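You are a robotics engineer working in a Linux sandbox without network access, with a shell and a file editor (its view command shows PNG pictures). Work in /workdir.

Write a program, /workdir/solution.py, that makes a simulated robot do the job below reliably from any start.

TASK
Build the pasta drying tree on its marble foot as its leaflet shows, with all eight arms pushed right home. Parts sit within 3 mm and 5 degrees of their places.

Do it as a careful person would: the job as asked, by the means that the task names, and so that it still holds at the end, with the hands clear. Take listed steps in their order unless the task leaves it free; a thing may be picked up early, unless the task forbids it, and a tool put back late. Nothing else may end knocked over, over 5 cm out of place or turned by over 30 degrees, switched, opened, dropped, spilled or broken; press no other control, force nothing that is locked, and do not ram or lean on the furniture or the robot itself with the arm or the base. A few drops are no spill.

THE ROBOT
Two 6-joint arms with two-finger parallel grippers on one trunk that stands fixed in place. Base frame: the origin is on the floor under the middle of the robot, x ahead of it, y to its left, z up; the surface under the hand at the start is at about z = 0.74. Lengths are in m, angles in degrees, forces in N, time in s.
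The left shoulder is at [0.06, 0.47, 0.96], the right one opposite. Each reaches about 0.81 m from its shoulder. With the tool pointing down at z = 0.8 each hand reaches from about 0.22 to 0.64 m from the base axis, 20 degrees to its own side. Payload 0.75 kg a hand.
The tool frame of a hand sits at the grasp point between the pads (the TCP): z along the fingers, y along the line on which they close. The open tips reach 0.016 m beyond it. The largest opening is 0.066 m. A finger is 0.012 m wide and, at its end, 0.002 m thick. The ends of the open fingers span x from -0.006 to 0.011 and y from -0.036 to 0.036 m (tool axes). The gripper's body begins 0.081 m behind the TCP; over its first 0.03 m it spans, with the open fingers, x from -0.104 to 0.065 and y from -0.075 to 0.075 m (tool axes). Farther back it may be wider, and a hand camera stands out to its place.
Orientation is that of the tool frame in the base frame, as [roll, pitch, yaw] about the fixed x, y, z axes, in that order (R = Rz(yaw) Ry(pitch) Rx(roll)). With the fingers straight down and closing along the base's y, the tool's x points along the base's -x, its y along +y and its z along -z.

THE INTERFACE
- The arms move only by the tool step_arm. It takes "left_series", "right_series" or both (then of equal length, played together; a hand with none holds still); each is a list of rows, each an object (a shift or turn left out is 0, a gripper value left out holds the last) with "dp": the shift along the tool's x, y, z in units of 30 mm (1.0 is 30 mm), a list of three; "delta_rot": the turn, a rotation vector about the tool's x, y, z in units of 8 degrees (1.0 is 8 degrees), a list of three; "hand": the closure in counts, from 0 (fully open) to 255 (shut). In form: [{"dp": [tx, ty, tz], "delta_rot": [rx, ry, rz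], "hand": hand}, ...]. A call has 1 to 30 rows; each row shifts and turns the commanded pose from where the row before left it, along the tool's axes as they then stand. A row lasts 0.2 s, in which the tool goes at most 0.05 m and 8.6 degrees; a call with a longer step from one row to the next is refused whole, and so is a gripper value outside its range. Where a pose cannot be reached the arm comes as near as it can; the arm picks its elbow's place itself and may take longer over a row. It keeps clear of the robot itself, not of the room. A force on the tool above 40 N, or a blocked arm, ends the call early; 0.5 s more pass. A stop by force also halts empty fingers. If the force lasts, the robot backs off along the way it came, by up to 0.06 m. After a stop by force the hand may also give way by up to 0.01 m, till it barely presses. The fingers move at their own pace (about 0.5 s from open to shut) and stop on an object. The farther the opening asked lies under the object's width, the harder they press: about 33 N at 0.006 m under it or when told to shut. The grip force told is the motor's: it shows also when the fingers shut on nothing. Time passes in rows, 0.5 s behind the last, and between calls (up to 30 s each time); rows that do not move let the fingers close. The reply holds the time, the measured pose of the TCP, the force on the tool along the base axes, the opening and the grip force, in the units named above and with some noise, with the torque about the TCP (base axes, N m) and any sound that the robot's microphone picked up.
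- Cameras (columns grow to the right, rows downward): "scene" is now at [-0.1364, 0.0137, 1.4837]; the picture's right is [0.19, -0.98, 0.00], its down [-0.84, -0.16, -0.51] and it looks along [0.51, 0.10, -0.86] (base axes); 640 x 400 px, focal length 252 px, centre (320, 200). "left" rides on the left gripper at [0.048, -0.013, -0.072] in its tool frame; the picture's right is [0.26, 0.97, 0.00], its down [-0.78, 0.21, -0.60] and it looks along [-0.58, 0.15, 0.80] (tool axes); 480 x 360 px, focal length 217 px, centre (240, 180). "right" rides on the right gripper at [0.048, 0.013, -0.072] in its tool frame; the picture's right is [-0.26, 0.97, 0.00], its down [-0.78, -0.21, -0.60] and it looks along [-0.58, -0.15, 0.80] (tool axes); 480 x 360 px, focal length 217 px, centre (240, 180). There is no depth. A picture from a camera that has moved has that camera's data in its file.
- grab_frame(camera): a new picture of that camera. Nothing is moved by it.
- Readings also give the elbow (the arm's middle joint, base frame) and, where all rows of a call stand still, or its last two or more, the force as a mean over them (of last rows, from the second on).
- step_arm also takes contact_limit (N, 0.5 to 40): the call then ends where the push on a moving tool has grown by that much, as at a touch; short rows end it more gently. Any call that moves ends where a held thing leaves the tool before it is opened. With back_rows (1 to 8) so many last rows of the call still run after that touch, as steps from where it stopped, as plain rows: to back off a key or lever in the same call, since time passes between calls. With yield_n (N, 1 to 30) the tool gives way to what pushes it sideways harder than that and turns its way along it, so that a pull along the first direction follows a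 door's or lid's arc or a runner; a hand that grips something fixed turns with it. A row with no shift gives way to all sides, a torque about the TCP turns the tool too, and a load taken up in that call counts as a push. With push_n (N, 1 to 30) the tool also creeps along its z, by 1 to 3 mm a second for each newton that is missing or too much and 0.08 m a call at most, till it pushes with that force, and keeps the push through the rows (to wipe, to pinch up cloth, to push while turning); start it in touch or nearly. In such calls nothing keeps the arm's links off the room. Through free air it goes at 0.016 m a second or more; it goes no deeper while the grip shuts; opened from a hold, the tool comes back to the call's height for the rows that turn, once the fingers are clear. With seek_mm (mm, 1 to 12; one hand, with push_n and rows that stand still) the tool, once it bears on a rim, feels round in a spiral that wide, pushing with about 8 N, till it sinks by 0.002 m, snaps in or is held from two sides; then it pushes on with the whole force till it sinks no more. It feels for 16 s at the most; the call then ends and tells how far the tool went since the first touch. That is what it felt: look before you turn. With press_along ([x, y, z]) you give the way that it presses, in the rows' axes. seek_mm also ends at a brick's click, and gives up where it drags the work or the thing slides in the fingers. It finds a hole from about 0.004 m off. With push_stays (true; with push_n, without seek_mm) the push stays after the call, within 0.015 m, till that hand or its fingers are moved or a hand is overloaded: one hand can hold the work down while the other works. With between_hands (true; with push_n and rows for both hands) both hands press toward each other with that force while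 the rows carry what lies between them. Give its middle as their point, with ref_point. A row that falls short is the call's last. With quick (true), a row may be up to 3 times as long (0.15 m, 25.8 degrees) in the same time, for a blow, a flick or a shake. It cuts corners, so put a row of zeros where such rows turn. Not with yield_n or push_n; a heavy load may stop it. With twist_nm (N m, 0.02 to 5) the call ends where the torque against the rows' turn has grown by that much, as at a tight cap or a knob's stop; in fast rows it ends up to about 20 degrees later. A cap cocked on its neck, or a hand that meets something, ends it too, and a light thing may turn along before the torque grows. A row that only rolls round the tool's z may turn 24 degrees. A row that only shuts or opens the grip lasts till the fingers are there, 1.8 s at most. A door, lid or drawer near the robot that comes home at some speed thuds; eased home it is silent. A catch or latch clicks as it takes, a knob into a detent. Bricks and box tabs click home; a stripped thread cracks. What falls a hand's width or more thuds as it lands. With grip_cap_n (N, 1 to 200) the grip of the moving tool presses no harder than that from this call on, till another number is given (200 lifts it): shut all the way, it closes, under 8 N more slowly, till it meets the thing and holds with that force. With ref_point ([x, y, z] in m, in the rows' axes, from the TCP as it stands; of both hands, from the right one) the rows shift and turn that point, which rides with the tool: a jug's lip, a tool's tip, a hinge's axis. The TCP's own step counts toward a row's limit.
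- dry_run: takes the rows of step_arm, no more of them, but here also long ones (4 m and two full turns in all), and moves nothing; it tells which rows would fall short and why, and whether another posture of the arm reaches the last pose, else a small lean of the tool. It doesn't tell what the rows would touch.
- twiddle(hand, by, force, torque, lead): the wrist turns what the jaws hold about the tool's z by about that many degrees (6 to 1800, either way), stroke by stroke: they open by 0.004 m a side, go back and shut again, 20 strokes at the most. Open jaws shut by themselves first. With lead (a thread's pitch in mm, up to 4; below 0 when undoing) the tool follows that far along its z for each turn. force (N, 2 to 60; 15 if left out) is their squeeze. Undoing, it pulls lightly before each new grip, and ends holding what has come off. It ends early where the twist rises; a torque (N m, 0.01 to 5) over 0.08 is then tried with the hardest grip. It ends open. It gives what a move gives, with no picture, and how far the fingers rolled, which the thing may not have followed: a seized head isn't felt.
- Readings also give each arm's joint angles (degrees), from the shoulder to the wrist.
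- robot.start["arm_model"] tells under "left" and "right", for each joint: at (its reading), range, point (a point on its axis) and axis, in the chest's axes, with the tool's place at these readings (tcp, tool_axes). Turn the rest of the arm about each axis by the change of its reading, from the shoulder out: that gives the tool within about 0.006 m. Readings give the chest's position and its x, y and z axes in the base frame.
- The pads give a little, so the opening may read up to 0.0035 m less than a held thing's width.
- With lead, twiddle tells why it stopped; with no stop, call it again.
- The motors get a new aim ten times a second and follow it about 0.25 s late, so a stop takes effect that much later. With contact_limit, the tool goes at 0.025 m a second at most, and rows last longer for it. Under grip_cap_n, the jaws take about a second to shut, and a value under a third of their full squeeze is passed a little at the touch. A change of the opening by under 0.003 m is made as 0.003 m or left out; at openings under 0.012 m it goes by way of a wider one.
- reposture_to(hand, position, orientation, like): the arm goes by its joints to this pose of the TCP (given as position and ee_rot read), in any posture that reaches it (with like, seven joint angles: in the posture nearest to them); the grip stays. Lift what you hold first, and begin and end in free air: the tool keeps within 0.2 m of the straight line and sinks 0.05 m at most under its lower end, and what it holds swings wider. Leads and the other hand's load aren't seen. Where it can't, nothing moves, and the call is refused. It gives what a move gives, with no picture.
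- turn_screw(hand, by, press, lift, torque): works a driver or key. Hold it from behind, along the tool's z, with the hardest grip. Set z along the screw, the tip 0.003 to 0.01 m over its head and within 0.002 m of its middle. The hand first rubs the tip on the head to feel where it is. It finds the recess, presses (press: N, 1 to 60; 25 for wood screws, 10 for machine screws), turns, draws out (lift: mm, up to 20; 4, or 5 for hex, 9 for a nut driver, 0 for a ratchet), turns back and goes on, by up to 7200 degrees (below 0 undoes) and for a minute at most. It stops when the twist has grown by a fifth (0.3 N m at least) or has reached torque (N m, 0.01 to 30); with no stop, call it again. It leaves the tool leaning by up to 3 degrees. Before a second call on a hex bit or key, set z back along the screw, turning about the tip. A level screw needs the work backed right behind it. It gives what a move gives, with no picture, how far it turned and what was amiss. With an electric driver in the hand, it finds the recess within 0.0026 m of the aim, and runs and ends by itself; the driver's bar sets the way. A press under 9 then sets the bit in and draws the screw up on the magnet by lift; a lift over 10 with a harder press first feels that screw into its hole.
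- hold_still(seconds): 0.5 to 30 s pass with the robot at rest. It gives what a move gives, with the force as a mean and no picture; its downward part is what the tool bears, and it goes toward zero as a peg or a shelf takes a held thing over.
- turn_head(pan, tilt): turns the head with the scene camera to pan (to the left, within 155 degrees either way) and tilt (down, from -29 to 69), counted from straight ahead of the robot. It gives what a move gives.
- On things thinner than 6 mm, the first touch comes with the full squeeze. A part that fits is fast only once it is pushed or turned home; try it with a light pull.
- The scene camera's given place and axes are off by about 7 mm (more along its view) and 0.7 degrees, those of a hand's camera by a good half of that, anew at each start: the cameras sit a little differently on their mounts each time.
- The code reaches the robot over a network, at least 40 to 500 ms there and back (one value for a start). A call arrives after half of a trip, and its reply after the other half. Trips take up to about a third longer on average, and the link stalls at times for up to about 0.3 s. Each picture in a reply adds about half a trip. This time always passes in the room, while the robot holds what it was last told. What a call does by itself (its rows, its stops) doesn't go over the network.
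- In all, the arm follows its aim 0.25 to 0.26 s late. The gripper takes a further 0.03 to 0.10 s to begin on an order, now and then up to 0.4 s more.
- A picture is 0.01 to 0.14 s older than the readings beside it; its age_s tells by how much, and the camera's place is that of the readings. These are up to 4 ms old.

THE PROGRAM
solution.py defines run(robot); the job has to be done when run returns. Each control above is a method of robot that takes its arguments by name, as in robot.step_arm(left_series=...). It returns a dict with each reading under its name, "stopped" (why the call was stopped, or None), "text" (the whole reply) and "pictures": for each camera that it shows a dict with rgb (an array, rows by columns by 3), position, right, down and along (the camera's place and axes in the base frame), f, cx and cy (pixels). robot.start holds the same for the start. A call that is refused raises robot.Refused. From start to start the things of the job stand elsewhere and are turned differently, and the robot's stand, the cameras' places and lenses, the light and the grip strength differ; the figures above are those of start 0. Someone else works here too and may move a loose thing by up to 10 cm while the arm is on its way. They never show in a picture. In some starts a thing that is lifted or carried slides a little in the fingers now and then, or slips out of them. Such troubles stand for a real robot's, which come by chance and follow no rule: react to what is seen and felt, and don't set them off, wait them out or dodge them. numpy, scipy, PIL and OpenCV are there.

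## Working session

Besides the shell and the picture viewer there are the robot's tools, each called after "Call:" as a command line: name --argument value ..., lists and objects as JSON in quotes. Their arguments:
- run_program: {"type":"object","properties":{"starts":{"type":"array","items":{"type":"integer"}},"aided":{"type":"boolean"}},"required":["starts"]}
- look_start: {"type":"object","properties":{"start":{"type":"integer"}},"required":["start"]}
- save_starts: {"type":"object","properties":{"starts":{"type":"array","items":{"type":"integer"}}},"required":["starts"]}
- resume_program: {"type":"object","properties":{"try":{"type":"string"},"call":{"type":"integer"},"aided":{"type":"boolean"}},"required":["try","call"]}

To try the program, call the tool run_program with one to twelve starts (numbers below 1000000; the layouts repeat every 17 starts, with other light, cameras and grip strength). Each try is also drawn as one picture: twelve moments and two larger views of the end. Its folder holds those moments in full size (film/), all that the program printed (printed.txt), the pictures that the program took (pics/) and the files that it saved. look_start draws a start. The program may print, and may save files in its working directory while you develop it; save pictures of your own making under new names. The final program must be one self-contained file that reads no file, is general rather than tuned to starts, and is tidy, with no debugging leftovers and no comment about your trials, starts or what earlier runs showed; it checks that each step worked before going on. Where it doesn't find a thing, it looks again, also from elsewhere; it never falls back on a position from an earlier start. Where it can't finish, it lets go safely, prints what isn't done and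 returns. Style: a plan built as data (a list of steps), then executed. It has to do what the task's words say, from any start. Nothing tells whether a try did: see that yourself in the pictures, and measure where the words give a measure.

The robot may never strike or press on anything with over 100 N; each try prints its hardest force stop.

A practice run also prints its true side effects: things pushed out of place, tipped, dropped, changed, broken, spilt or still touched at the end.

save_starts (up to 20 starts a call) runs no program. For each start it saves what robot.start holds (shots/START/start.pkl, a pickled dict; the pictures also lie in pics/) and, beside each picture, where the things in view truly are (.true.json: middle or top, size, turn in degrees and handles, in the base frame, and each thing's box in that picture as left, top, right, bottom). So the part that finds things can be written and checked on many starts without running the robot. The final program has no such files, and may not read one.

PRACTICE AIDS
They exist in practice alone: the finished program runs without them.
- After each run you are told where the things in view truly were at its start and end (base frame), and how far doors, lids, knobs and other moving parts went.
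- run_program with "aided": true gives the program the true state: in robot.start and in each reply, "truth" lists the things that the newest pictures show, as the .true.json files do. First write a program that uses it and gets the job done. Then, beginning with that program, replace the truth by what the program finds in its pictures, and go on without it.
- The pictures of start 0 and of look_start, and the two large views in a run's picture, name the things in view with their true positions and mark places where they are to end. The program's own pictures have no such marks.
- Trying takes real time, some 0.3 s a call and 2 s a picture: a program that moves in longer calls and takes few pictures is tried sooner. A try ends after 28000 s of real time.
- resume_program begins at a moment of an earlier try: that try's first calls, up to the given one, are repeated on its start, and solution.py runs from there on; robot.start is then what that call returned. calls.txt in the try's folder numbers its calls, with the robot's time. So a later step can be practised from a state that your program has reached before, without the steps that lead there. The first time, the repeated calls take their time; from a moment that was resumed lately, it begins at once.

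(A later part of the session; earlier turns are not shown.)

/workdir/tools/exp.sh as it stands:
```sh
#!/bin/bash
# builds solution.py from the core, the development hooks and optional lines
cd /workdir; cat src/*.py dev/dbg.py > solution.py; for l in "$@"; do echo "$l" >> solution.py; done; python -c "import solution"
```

```bash
cd /workdir && cat src/70_hands.py src/80_plan.py
```

```text
# ---------------------------------------------------------------- handling

Choice = namedtuple("Choice", "cost twin grasp skew destination")


def swivel(T, degrees):
    """A tool pose turned about the vertical through its pads."""
    return nudge(T @ PAD, np.r_[0, 0, 0, UP * degrees * DEG]) @ inverse(PAD)


class Handler(Cell):
    """Picks parts up, puts them down and fits them."""

    def choose(self, arm, part, destinations, extra=(), skews=(0,)):
        """The best grasp that has room both where the part is and at one of the destinations; None if none has.

        A skew grasp, with the fingers not square to the part, is only good for moving it aside.
        """
        space = Space(self, arm, part.opening, [] if any(skews) else [part], extra)
        best, starts = Choice(np.inf, None, None, 0, None), []
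        for (roll, twin), (drawback, grasp), skew in product(part.twins(), part.grasps(), skews):
            T = swivel(part.world() @ twin @ grasp, skew)
            rear = carry(inverse(grasp @ arm.camera.T), UP * HALF_ARM)
            blind = 4 * ramp(abs(rear[1] / rear[2]), 0.65, 0.85) * part.is_arm  # its rear end tells how far it slides
            starts.append(Choice(roll + drawback + blind + abs(skew) / 4 + arm.strain(T), twin, grasp, skew, T))
        for cost, twin, grasp, skew, T in sorted(starts, key=lambda choice: choice.cost):
            if cost >= best.cost:
                break
            cost += self.squeeze(space, T)
            held = inverse(part.world() @ twin) @ T
            ends = [(cost + arm.strain(there @ held), there) for there in destinations if cost < best.cost]
            for total, there in sorted(ends, key=lambda end: end[0])[:6]:
                if total < best.cost:
                    total += self.squeeze(space, there @ held)
                    best = min(best, Choice(total, twin, grasp, skew, there), key=lambda choice: choice.cost)
        return best if best.cost < np.inf else None

    @staticmethod
    def squeeze(space, T):
        """The drawback of how little room the hand has at T."""
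        room = space.access(T)
        return 5 * ramp(room, 0.014, 0) if room > 2 * MM else np.inf

    def grasp(self, arm, part, grasp, skew=0, looks=(APPROACH, 0.04)):
        """Shuts the fingers on a part, looking at it from these distances on the way in."""
        def goal(back):
            return swivel(part.world() @ grasp, skew) @ shift(0, 0, -back)

        self.park(self.other(arm))
        arm.grip(part.opening)
        self.travel(arm, goal(looks[0]))
        for back in (*looks[1:], 0.027):
            self.confirm(arm, part)
            arm.settle(goal(back), within=1.2 * MM if back < 0.03 else 4 * MM)
        on_bare_top = part.is_arm and part.at[2] < TABLE + 0.011
        arm.glide(shift(UP * -2.5 * MM * on_bare_top) @ goal(0), 0.007)
        arm.grip(0)
        excess = (arm.width - part.width) / MM
        if not -5 < excess < 3.5 + abs(skew) / 2:
            arm.grip(part.opening)
            arm.glide(arm.pose @ shift(0, 0, -APPROACH))
            raise Trouble(f"the {arm.side} hand missed the {part.name}")
        square = excess < 3.5
        if square and skew:
            part.T = goal(0) @ inverse(grasp)
        part.hand_over(arm.tool)
        part.blur(part.in_pads([1, 2, 1], [3, 1.5, 3]))
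        if square:
            between_pads = np.diag(np.array([0, 2.5 / MM, 0, 1 / DEG, 0, 1 / DEG]) ** 2)
            self.belief.learn(part, arm.tool, inverse(grasp), between_pads)
        arm.load, arm.gripped, part.gripped, part.slack = part, arm.width, part.T, spread(0, 0)

    def pick(self, arm, part, choice):
        part.T = part.T @ choice.twin
        self.grasp(arm, part, choice.grasp, choice.skew)
        part.origin = part.world()
        arm.glide(shift(UP * LIFT) @ arm.pose, 0.007)

    @staticmethod
    def slips(camera, part, sinkings, swings, slides):
        """Poses of a held part, in a camera's frame, after it has sunk, swung and slid in the fingers."""
        pads = inverse(camera.world()) @ part.parent.world() @ PAD
        return [pads @ frame(about_y(swing), (0, 0, sunk * MM)) @ inverse(PAD) @ part.T @ shift(0, 0, slide * MM)
                for sunk, swing, slide in product(sinkings, swings, slides)]

    def check_load(self, arm, view):
        """Measures how the held part now lies in the fingers, in which it may have slid and swung."""
        part = arm.load
        if not part.is_arm:
            part.blur(part.in_pads([0.3, 0.1, 0.3], [0.1, 0.4, 0.1]))
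        for sinking in ((0,), (-8, 8, 16)):
            poses = self.slips(arm.camera, part, sinking, range(-25, 26, 5), range(-44, 21, 4))
            if self.track(view, part, part.in_pads([12, 0.5, 12], [1, 10, 1]), poses):
                return True
        return False

    def let_go(self, arm):
        """Opens the fingers, leaving the part where it is, and draws the hand back."""
        part = arm.load
        arm.relax()
        arm.load, clear = None, arm.pose @ shift(0, 0, -0.055)
        if part.host:
            clear = shift(part.world()[:3, 2] * 0.035 * part.is_arm) @ clear
            part.reseat()
        else:
            part.hand_over(self.room)
            if slope_of(part.T) < 12:
                part.T, part.slack = upright(part.T), ON_TABLE
                part.blur(ON_TABLE / 9)
            else:
                part.slack = TUMBLED
                part.blur(TUMBLED / 4)
        arm.grip(part.opening)
        arm.glide(clear, 0.01)

    def set_down(self, arm, T):
        """Puts the held part on the table at T. An arm comes from high up, as its tip may hang."""
        part = arm.load
        self.travel(arm, shift(UP * (0.09 if part.is_arm else 0.035)) @ T @ inverse(part.T))
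        if not part.is_arm:
            self.check_load(arm, self.picture(arm))
        arm.settle(shift(UP * 0.008) @ T, part.T, 2 * MM)
        arm.push([part.world(), shift(UP * -3 * MM) @ T], part.T)
        self.let_go(arm)
        self.confirm(arm, part)

    def take_aim(self, arm, host):
        """Measures the held part and the tree in one picture."""
        view = self.picture(arm)
        if not self.check_load(arm, view) or arm.load.swung:
            self.distrust(arm)
        for part in host.below():
            self.track(view, part, None if part is self.foot else spread(0, 0))
        if not self.track(view, host) and host is not self.other(arm).load:
            arm.load.misses += 2
            self.doubt(arm, host, view)

    @staticmethod
    def distrust(arm):
        """Gives up what was measured of a held part; an arm is then put down and gripped anew."""
        part = arm.load
        part.misses += MISSES if part.is_arm else 2
        part.as_gripped()
        raise Trouble(f"the {part.name} is not seen to lie right in the {arm.side} hand")

    def show_tip(self, arm, hub, goal):
        """Holds the tip of an arm over the hub, where the other hand's camera can measure it.

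        Level with the hole, the fingers hide most of it from both cameras.
        """
        part, holder = arm.load, self.other(arm)
        backdrop = self.picture(holder)
        self.check_load(holder, backdrop)
        hub.rejoin()
        self.take_aim(arm, hub)
        part.blur(part.in_pads([0.7, 0.1, 0.7], [0.1, 0.7, 0.1]))
        for out in (-6 * MM, -24 * MM):
            arm.settle(goal(out, 0.034), part.tip, 3 * MM)
            poses = self.slips(holder.camera, part, (0,), range(-4, 13, 4), range(-15, 36, 5))
            slack = part.axial(12, 0) + part.in_pads(0, [0, 3, 0])
            if self.track(self.picture(holder).against(backdrop), part, slack, poses):
                return arm.glide(goal(0.012, 0.025), tip=part.tip)
        arm.glide(goal(0.03, 0.075), tip=part.tip)
        arm.linkage.parent.blur(spread(15, 0))  # the hands may be mistaken about each other, and so about the rack
        for other in self.loose():
            if other.is_arm:
                other.lose()
        self.distrust(arm)

    def enter(self, arm, host, seat):
        """Lines the held part up with a seat of host, by sight, and brings it home there."""
        part = arm.load

        def goal(out, above=0.0):
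            return shift(UP * above) @ host.world() @ seat @ shift(0, 0, part.depth + out) @ part.end

        self.travel(arm, goal(0.03, 0.075 * part.is_arm) @ inverse(part.tip))
        if part.is_arm:
            self.show_tip(arm, host, goal)
        else:
            self.take_aim(arm, host)
        for _ in range(3):
            arm.settle(goal(8 * MM), part.tip, 2 * MM)
            self.take_aim(arm, host)
            if arm.miss(goal(8 * MM), part.tip) < 3.5 * MM:
                break
        aside = shift(level(137 * part.misses) * min(part.misses, 3) * 0.8 * MM)
        arm.settle(goal(3.5 * MM) @ aside, part.tip, MM)
        part.host, part.seat = host, seat
        self.press(arm, aside)

    def drive(self, arm, aside, lead):
        """Pushes the held part along its fit in stages, stirring it where it sticks, until it is felt to stop.

        The arm is soft, so it presses the harder the greater the lead of its command.
        """
        part = arm.load
        seat, goal = part.host.world() @ part.seat, part.world() @ part.end

        def out():
            return part.offset()[2, 3]

        for aim in (part.depth - 6 * MM, part.depth - 12 * MM, -4 * MM, -8 * MM, -12 * MM):
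            if aim < out() - 2 * MM:
                start, goal = goal, seat @ shift(0, 0, aim) @ part.end @ aside
                arm.push([start, goal], part.tip)
                if out() > aim + 3 * MM and abs(out()) > 1.5 * MM:
                    yielded = (inverse(goal) @ part.world() @ part.end)[:2, 3].clip(-1.5 * MM, 1.5 * MM)
                    middle = goal @ shift(*-yielded, MM)
                    spiral = [middle @ shift(level(45 * k) * (1 + k / 8) * MM) for k in range(17)]
                    arm.push([goal, *spiral, goal], part.tip)
                if out() > aim + lead:
                    return

    def press(self, arm, aside=np.eye(4)):
        """Brings the held part home by feel and sees that it is there; else draws it out again."""
        part = arm.load
        for lead, within in ((3 * MM, 2.5 * MM), (8 * MM, 5 * MM)):
            try:
                self.drive(arm, aside, lead)
            except Stopped:
                break
            part.blur(part.axial(1, 0) + part.in_pads([0.3, 0.1, 0.3], [0.1, 0.4, 0.1]))
            if part.offset()[2, 3] > part.depth - 2.5 * MM:
                break
            view = self.picture(arm)
            if part.is_arm:  # the rim of its hole could be taken for its tip
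                mouth = inverse(view.camera.world()) @ part.host.world() @ part.seat @ part.end @ shift(UP * part.depth)
                view.free &= ~view.cover([carry(mouth, cuboid((-8, 8), (-8, 8), (-1, 4)))])
            self.check_load(arm, view)
            self.track(view, part.host)
            T = part.offset()
            if slope_of(T) > 7 or np.linalg.norm((T @ part.end)[:2, 3]) > (8 if part.is_arm else 5) * MM:
                break
            if -5 * MM < T[2, 3] < within:
                return
        part.misses += 1
        arm.relax()
        arm.glide(part.world() @ shift(0, 0, part.depth + 8 * MM - min(part.offset()[2, 3], 0)), 0.004, part.T)
        part.host = None
        raise Trouble(f"the {part.name} does not go into its fit")

    def proud(self, arm, part):
        """How far a fitted part is seen to stand out of its seat."""
        part.blur(part.in_seat([0.2, 0.2, 3], 0.3))
        view = self.picture(arm)
        self.track(view, part.host)
        if not self.track(view, part):
            self.doubt(arm, part, view)
        return part.offset()[2, 3]


# -------------------------------------------------------------------- plan

Step = namedtuple("Step", "words action arguments")


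def tier(hub):
    return [*(Step(f"push arm {n} of 4 home in the {hub}", Builder.fit_arm, (hub, n)) for n in range(1, 5)),
            Step(f"square up the tree under the {hub}", Builder.square_up, (hub,))]


PLAN = [
    Step("find the parts", Builder.survey, ()),
    Step("make room for the tree", Builder.make_room, ()),
    Step("bring the foot within reach", Builder.bring_foot, ()),
    Step("put the column on the foot", Builder.stack, ("column", "foot")),
    Step("put the dark hub on the column", Builder.stack, ("dark hub", "column")),
    *tier("dark hub"),
    Step("put the spacer on the dark hub", Builder.stack, ("spacer", "dark hub")),
    Step("put the teal hub on the spacer", Builder.stack, ("teal hub", "spacer")),
    *tier("teal hub"),
    Step("put the finial on the teal hub", Builder.stack, ("finial", "teal hub")),
]
TRIES = 15


def holds(builder, step):
    """Whether what a finished step achieved is still so."""
    if step.action is Builder.bring_foot:
        in_place = np.linalg.norm(builder.foot.at - builder.workplace) < 0.04
        return builder.foot.parent is not None and (in_place or builder.parts["column"].home)
    if step.action is Builder.stack:
        return builder.parts[step.arguments[0]].home
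    if step.action is Builder.fit_arm:
        return sum(part.home for part in builder.fitted_arms(builder.parts[step.arguments[0]])) >= step.arguments[1]
    return True


def run(robot):
    builder, finished, failures = Builder(robot), set(), Counter()
    while True:
        open_steps = [step for step in PLAN if step not in finished or not holds(builder, step)]
        if not open_steps or failures[open_steps[0]] >= TRIES:
            break
        step = open_steps[0]
        try:
            step.action(builder, *step.arguments)
            finished.add(step)
            print("done:", step.words)
        except Exception as trouble:  # whatever stops a step, the hands must not be left holding something
            failures[step] += 1
            print(f"trouble ({step.words}): {trouble}")
    builder.withdraw()
    for step in open_steps:
        print("not done:", step.words)
```

```bash
cd /workdir && cat src/75_build.py
```

```text
# ---------------------------------------------------------------- building

SPAN = 0.16  # the radius that the fitted arms sweep


class Builder(Handler):
    """The steps of the job. The left hand stacks, turns and holds the tree; the right one fits the arms."""

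    def __init__(self, robot):
        super().__init__(robot)
        self.workplace = None

    def survey(self):
        """Calibrates the cameras, finds the table and all parts, and chooses where to build."""
        for arm in self.arms if self.table is None else ():
            for y in (0.3, 0.2, 0.38):
                arm.reset(pointing([0.3, y * arm.sign, 1.06], 0, 0))
                arm.grip(0.066)
                if self.calibrate(arm):
                    break
            arm.reset(arm.parked)
        view = self.overview()
        self.table = self.table or self.chart(view)
        for part in self.parts.values():
            while part.parent is None:
                self.seek(part, view)
        self.track(view, self.foot)
        self.table = self.chart(view)
        arms = [part.world() for part in self.parts.values() if part.is_arm]
        axis = np.linalg.svd([T[:3, 2] for T in arms])[2][0]
        self.table.rack = frame(about_z(heading(axis)), [*np.mean(arms, axis=0)[:2, 3], TABLE])
        self.workplace = self.best_workplace()

    def small_parts(self):
        return [part for part in self.loose() if part is not self.foot and not part.is_arm]

    def best_workplace(self, shunned=()):
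        """Where both hands reach the tree well and its arms can swing round; the foot's own place if that will do."""
        spots = np.vstack([self.foot.at, self.table.spots(0.01, 0.09)])
        rack = from_segment(spots, *carry(self.table.rack, [[0, -0.125, 0], [0, 0.125, 0]]))
        faults = np.array([self.left.distance(spots) - 0.6, self.right.distance(spots) - 0.71, 0.21 - rack,
                           spots[:, 0] + SPAN + 0.02 - min(self.table.backs), 0.085 - self.table.inset(spots)])
        drag = np.linalg.norm(spots - self.foot.at, axis=1)
        crowd = sum(ramp(np.linalg.norm(spots - part.at, axis=1), 0.2, 0.12) for part in self.small_parts())
        crowd += sum(12 * ramp(np.linalg.norm(spots - part.at, axis=1), 0.25, 0.05) for part in shunned)
        brink = ramp(spots[:, 0] - self.table.front, 0.14, 0.08)  # an arm that slips here may fall off the table
        return spots[(20 * faults.clip(0).sum(0) + drag + 0.1 * (drag > 0) + 0.08 * crowd + 0.06 * brink).argmin()]

    def canopy(self):
        """Points all over the room that the tree and its lower arms will take."""
        rings = [(0.03, z) for z in np.arange(0, 0.3, 0.02)] + [(r, 0.18) for r in np.arange(SPAN, 0.03, -0.02)]
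        return np.array([self.workplace + level(a) * r + UP * z for r, z in rings for a in range(0, 360, 8)])

    def in_the_way(self):
        """The small parts that the foot would run into, or that could not be taken from under the arms."""
        for part in self.small_parts():
            lane = from_segment(part.at, self.foot.at, self.workplace)
            if lane < min(0.095 + part.shape.radius, np.linalg.norm(part.at - self.foot.at) - 2 * MM):
                yield part
            elif part.name not in ("column", "dark hub") and np.linalg.norm(part.at - self.workplace) < 0.26:
                choice = self.choose(self.left, part, [part.world()], [self.canopy()])
                if choice is None or choice.cost > 5:
                    yield part

    def fitter(self, part):
        return self.right if part.is_arm else self.left

    def berths(self, part, arm):
        """Free spots on the table that this hand reaches, away from the tree and handy for fitting; the best first."""
        spots = self.table.spots(0.02, 0.09 if part.is_arm else 0.05)
        spots = spots[np.maximum(arm.distance(spots), self.fitter(part).distance(spots)) < 0.67]
        others = np.vstack([carry(other.world(), other.skin[::3]) for other in self.known([part])])
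        room = np.linalg.norm(spots[:, None, :2] - others[:, :2], axis=2).min(1) - HALF_ARM * part.is_arm
        room = np.minimum(room, from_segment(spots, self.foot.at, self.workplace) - 0.075)
        faults = np.array([0.08 - room, 0.23 - np.linalg.norm(spots - self.workplace, axis=1),
                           abs(self.fitter(part).distance(spots) - 0.42) - 0.12,
                           spots[:, 0] + 0.12 - min(self.table.backs)])
        cost = 10 * faults.clip(0).sum(0) + 0.3 * np.linalg.norm(spots - part.at, axis=1)
        chosen = []
        for k in np.argsort(cost):
            if room[k] > 0.045 and len(chosen) < 3 and all(np.linalg.norm(spots[k] - spot) > 0.05 for spot in chosen):
                chosen.append(spots[k])
        return chosen

    def resting_poses(self, part, arm):
        """Lists of poses to put a part down in: standing, else lying across the left hand's way, else as it is."""
        spots, yaws, R = self.berths(part, arm), range(0, 360, 30), part.world()[:3, :3]
        if not part.is_arm:
            for spot in spots:
                yield [frame(about_z(yaw), spot) for yaw in yaws]
        for spot in spots:
            lying = product(yaws, (0,)) if part.is_arm else product((-90, 90), range(0, 360, 90))
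            yield [frame(about_z(self.left.bearing(spot) + turn) @ about_y(90) @ about_z(face),
                         spot + UP * max(part.width / 2, 8 * MM)) for turn, face in lying]
        for spot in spots:
            yield [frame(about_z(yaw) @ R, spot - UP * (part.skin @ R[2]).min()) for yaw in yaws]

    def move_aside(self, part):
        """Moves a loose part to a free spot, with whichever hand can."""
        places = zip_longest(*(self.resting_poses(part, arm) for arm in self.arms), fillvalue=[])
        for skews, lists in product(((0,), (-15, 15, -30, 30, 45)), places):
            options = [(self.choose(arm, part, poses, skews=skews), arm, poses)
                       for arm, poses in zip(self.arms, lists) if poses]
            options = [(choice.cost + 5 * (arm.load is not None) + 8 * (arm is not self.fitter(part)), choice, arm, poses)
                       for choice, arm, poses in options if choice]
            if options:
                _, choice, arm, destinations = min(options, key=lambda option: option[0])
                if arm.load:
                    self.empty(arm)
                    return self.move_aside(part)
                self.pick(arm, part, choice)
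                self.put_down(arm, destinations)
                return True
        return False

    def empty(self, arm, but=None):
        """Frees a hand: of the tree where it is, of a loose part at a free spot."""
        part = arm.load
        if part is None or part is but:
            return
        if part.host or part is self.foot:
            return self.let_go(arm)
        self.put_down(arm, [part.origin @ shift(0, 0, slide * MM) for slide in (0, -10, 10, -20, 20) if part.is_arm])

    def put_down(self, arm, preferred):
        """Puts the held part down in one of the preferred poses, else at a free spot, else where it came from."""
        part, space = arm.load, Space(self, arm, arm.load.opening)
        if part.is_arm:  # however it has swung in the fingers, what it is laid on will level it
            part.as_gripped((inverse(part.gripped) @ part.T)[2, 3])
        for destinations in filter(len, (preferred, *self.resting_poses(part, arm), [part.origin])):
            cost, T = self.easiest(arm, space, destinations)
            if cost < np.inf:
                return self.set_down(arm, T)
        part.as_gripped()
        raise Trouble(f"there is no place to put the {part.name} down")

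    def easiest(self, arm, space, destinations):
        """The cost of the best of these poses for the held part, and that pose."""
        tools = [T @ inverse(arm.load.T) for T in destinations]
        costs = [arm.strain(T) + self.squeeze(space, T) for T in tools]
        return min(costs), destinations[int(np.argmin(costs))]

    def fetch(self, arm, part, destinations):
        """Picks up a loose part so that it can be brought to one of the destinations, or makes that easier."""
        for side in (40, -40) if part.askew else ():
            self.inspect(part, side)
        choice = self.choose(arm, part, destinations)
        if choice is None and not part.askew:
            self.inspect(part, 0)
            choice = self.choose(arm, part, destinations)
        if choice:
            return self.pick(arm, part, choice)
        near = sorted((other for other in self.loose() if other is not self.foot and (other is part or not other.is_arm)),
                      key=lambda other: np.linalg.norm(other.at - part.at))
        moved = any(self.move_aside(other) for other in near if np.linalg.norm(other.at - part.at) < 0.2)
        if not (moved or self.make_way(part)):
            self.mislay(part)
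        raise Trouble(f"the {part.name} could not be taken as it lay")

    def make_way(self, part):
        """Walks the tree away from a part that it screens from both hands, while it is low enough not to tip."""
        hub = self.parts["dark hub"]
        if not hub.home or self.parts["teal hub"].host or np.linalg.norm(part.at - self.foot.at) > 0.25:
            return False
        for arm in self.arms:
            self.empty(arm)
        self.workplace = self.best_workplace([part])
        for other in list(self.in_the_way()):
            if other is not part:
                self.move_aside(other)
        self.hold(hub)
        for _ in range(5):
            if np.linalg.norm(self.foot.at - self.workplace) > 0.01:
                self.turn(hub, 60, 0.02)
                self.turn(hub, -60, 0.02)
        self.turn(hub, PLAY)
        self.square_up(hub.name)
        return True

    def make_room(self):
        for part in self.parts.values():
            if part.parent is None and not part.is_arm:
                self.seek(part)
        for arm in self.arms:
            self.empty(arm, self.foot)
        for part in list(self.in_the_way()):
            if not self.move_aside(part):
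                self.workplace = self.best_workplace()

    def bring_foot(self):
        """Slides the foot, which is too heavy to lift, to the workplace by its tenon."""
        foot = self.foot
        for arm in self.arms:
            self.empty(arm)
        if foot.parent is None:
            self.seek(foot)
        if np.linalg.norm(foot.at - self.workplace) > 0.012:
            self.workplace = self.best_workplace()
            self.make_room()
        if np.linalg.norm(foot.at - self.workplace) > 0.012:
            ends = [frame(about_z(turn) @ foot.world()[:3, :3], self.workplace) for turn in (0, -20, 20)]
            choices = [(self.choose(arm, foot, ends), arm) for arm in self.arms]
            choice, arm = min(choices, key=lambda entry: entry[0].cost if entry[0] else np.inf)
            if choice is None:
                raise Trouble("neither hand can slide the foot")
            self.grasp(arm, foot, choice.grasp)
            for _ in range(3):
                if np.linalg.norm(foot.at - self.workplace) > 0.007:
                    lead = unit(self.workplace - foot.at) * 5 * MM
                    arm.glide(shift(lead) @ choice.destination, 0.006, foot.T)
            self.let_go(arm)
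            self.park(self.right)
        for side in (20, -20):
            self.park(self.right)
            self.confirm(self.left, foot, self.peer(self.left, foot.at + UP * 0.03, side, 0.06))

    def fit(self, arm, part, host, seats):
        """Fits a part at one of these seats of host, lets go, and sees that it is home."""
        self.empty(arm, part)
        if part.host is None:
            if part.misses >= MISSES:
                self.empty(arm)
                part.misses = 0
            if part.parent is None:
                self.seek(part)
            destinations = [host.world() @ seat for seat in seats]
            if arm.load is None:
                self.fetch(arm, part, destinations)
            cost, T = self.easiest(arm, Space(self, arm, part.opening), destinations)
            if cost == np.inf:
                self.empty(arm)
                raise Trouble(f"the {part.name} lay awkwardly in the hand")
            self.enter(arm, host, next(seat for seat, there in zip(seats, destinations) if there is T))
        else:
            if arm.load is None:
                choice = self.choose(arm, part, [part.world()])
                if choice is None:
                    raise Trouble(f"the {part.name} is out of the hand's reach")
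                self.grasp(arm, part, choice.grasp)
            self.press(arm)
        self.let_go(arm)
        if self.proud(arm, part) > (2.2 + 1.5 * part.presses) * MM:
            part.presses += 1
            raise Trouble(f"the {part.name} is not quite home")
        part.home = True

    def stack(self, name, host_name):
        part, host = self.parts[name], self.parts[host_name]
        self.empty(self.right)
        self.park(self.right)
        self.fit(self.left, part, host, host.top_seats())

    def turn(self, hub, degrees, stride=0.0):
        """Turns the whole tree by the held hub, upright over its foot, and shifts it by up to stride toward the
        workplace; slowly, since rattling works the arms loose."""
        foot, below = self.foot, hub.below()
        way = self.workplace - foot.at
        drift = unit(way) * min(np.linalg.norm(way), stride)
        at = foot.at + drift + UP * (sum(part.shape.height for part in below) - 1.5 * MM)
        try:
            self.left.glide(frame(about_z(heading(hub.world()[:3, 0]) + degrees), at), 0.004, hub.T)
        finally:
            if hub.parent is self.left.tool and abs(degrees) > 6:
                hub.blur(hub.axial(0, 4))
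                for part in below[1:]:
                    part.reseat()
                foot.T = foot.T @ frame(about_z(heading(hub.offset()[:3, 0])))
                foot.blur(spread([4 + stride / MM / 2] * 2 + [0], [0, 0, 5]))
                hub.rejoin()

    def stroke(self, hub, degrees):
        """Takes the hub anew by two flats without holes, and turns it clockwise by this much into the holding pose."""
        side = self.left.bearing(self.foot.at) - 45 + degrees - heading(hub.world()[:3, 0])

        def grasp(tilt):
            return pointing(UP * 0.028, side, tilt) @ inverse(PAD)

        tilt = min((30, 35, 40, 45), key=lambda tilt: abs(tilt - 40) / 10 + sum(
            self.left.strain(hub.world() @ frame(about_z(turn)) @ grasp(tilt)) for turn in (0, -degrees)))
        self.grasp(self.left, hub, grasp(tilt), looks=(0.055,))
        if abs(degrees) > 6:
            self.turn(hub, -degrees - 2 * PLAY, 5 * MM * (abs(degrees) > 26))
            self.turn(hub, PLAY)
        self.check_load(self.left, self.picture(self.left))

    def fitted_arms(self, hub):
        return [part for part in self.parts.values() if part.is_arm and part.host is hub]

    def to_turn(self, hub, seat):
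        """How far the tree must turn clockwise for this hole to face the right hand."""
        return wrap(heading((hub.world() @ seat)[:3, 2]) - self.left.bearing(self.foot.at) + 90 - 160) + 160

    def present(self, hub):
        """Turns and holds the tree with a hole that wants an arm toward the right hand; gives its seat and its arm."""
        for _ in range(5):
            holes = [(seat, next((part for part in self.fitted_arms(hub) if np.allclose(part.seat, seat)), None))
                     for seat in hub.hole_seats()]
            seat, part = min((hole for hole in holes if not (hole[1] and hole[1].home)),
                             key=lambda hole: self.to_turn(hub, hole[0]))
            if self.left.load is hub and self.to_turn(hub, seat) < 18:
                return seat, part
            if self.right.load and self.right.load.host:
                self.let_go(self.right)
            self.empty(self.left)
            degrees = self.to_turn(hub, seat)
            self.stroke(hub, degrees if degrees < 112 else (degrees - 22) % 90 + 22)
        raise Trouble(f"no hole of the {hub.name} comes round")

    def next_arm(self, destination):
        """The spare arm to fit next. One that has fallen may lie on the others, so it is sought and taken first."""
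        spare = [part for part in self.parts.values() if part.is_arm and part.host is None]
        lost = [part for part in spare if part.parent is None]
        if lost == spare or not all(part.sought for part in lost):
            for part in lost:
                part.sought = True
            self.seek(lost[0])
        spare = sorted((part for part in spare if part.parent),
                       key=lambda part: (not part.askew, self.right.distance(part.at)))
        return next((part for part in spare if self.choose(self.right, part, [destination])), spare[0])

    def fit_arm(self, hub_name, _):
        hub = self.parts[hub_name]
        seat, part = self.present(hub)
        self.fit(self.right, part or self.right.load or self.next_arm(hub.world() @ seat), hub, [seat])

    def hold(self, hub):
        """Takes the hub into the holding pose, by way of a clockwise turn."""
        self.park(self.right)
        if self.left.load is not hub:
            self.stroke(hub, wrap(self.to_turn(hub, hub.hole_seats()[0]) - 55, 90) + 55)

    def square_up(self, hub_name):
        """Turning leaves every tenon at one end of its play; turning back and forth shares that out."""
        hub = self.parts[hub_name]
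        self.hold(hub)
        joints = len(hub.below())
        self.turn(hub, PLAY * (2 * joints - 3))
        self.turn(hub, -PLAY * (joints - 2))
        self.let_go(self.left)
        self.confirm(self.left, hub)

    def withdraw(self):
        """Frees both hands and takes them clear, as far as that can be done."""
        for arm in self.arms:
            for action in (self.empty, self.park):
                try:
                    action(arm)
                except (Trouble, self.robot.Refused) as trouble:
                    print(trouble)
```

```bash
cd /workdir && export OMP_NUM_THREADS=1 OPENBLAS_NUM_THREADS=1 && tools/exp.sh "MAXFAIL=25" && tail -5 solution.py
```

```text
        for step in open_steps[:1]: print("not done:", step.words)
    except Exception: print(traceback.format_exc()[-900:])
    flush_view(); print('calls',D.calls,'pics',D.n,'cpu %.0f'%(time.process_time()-t0))
MAXFAIL=10
MAXFAIL=25
```

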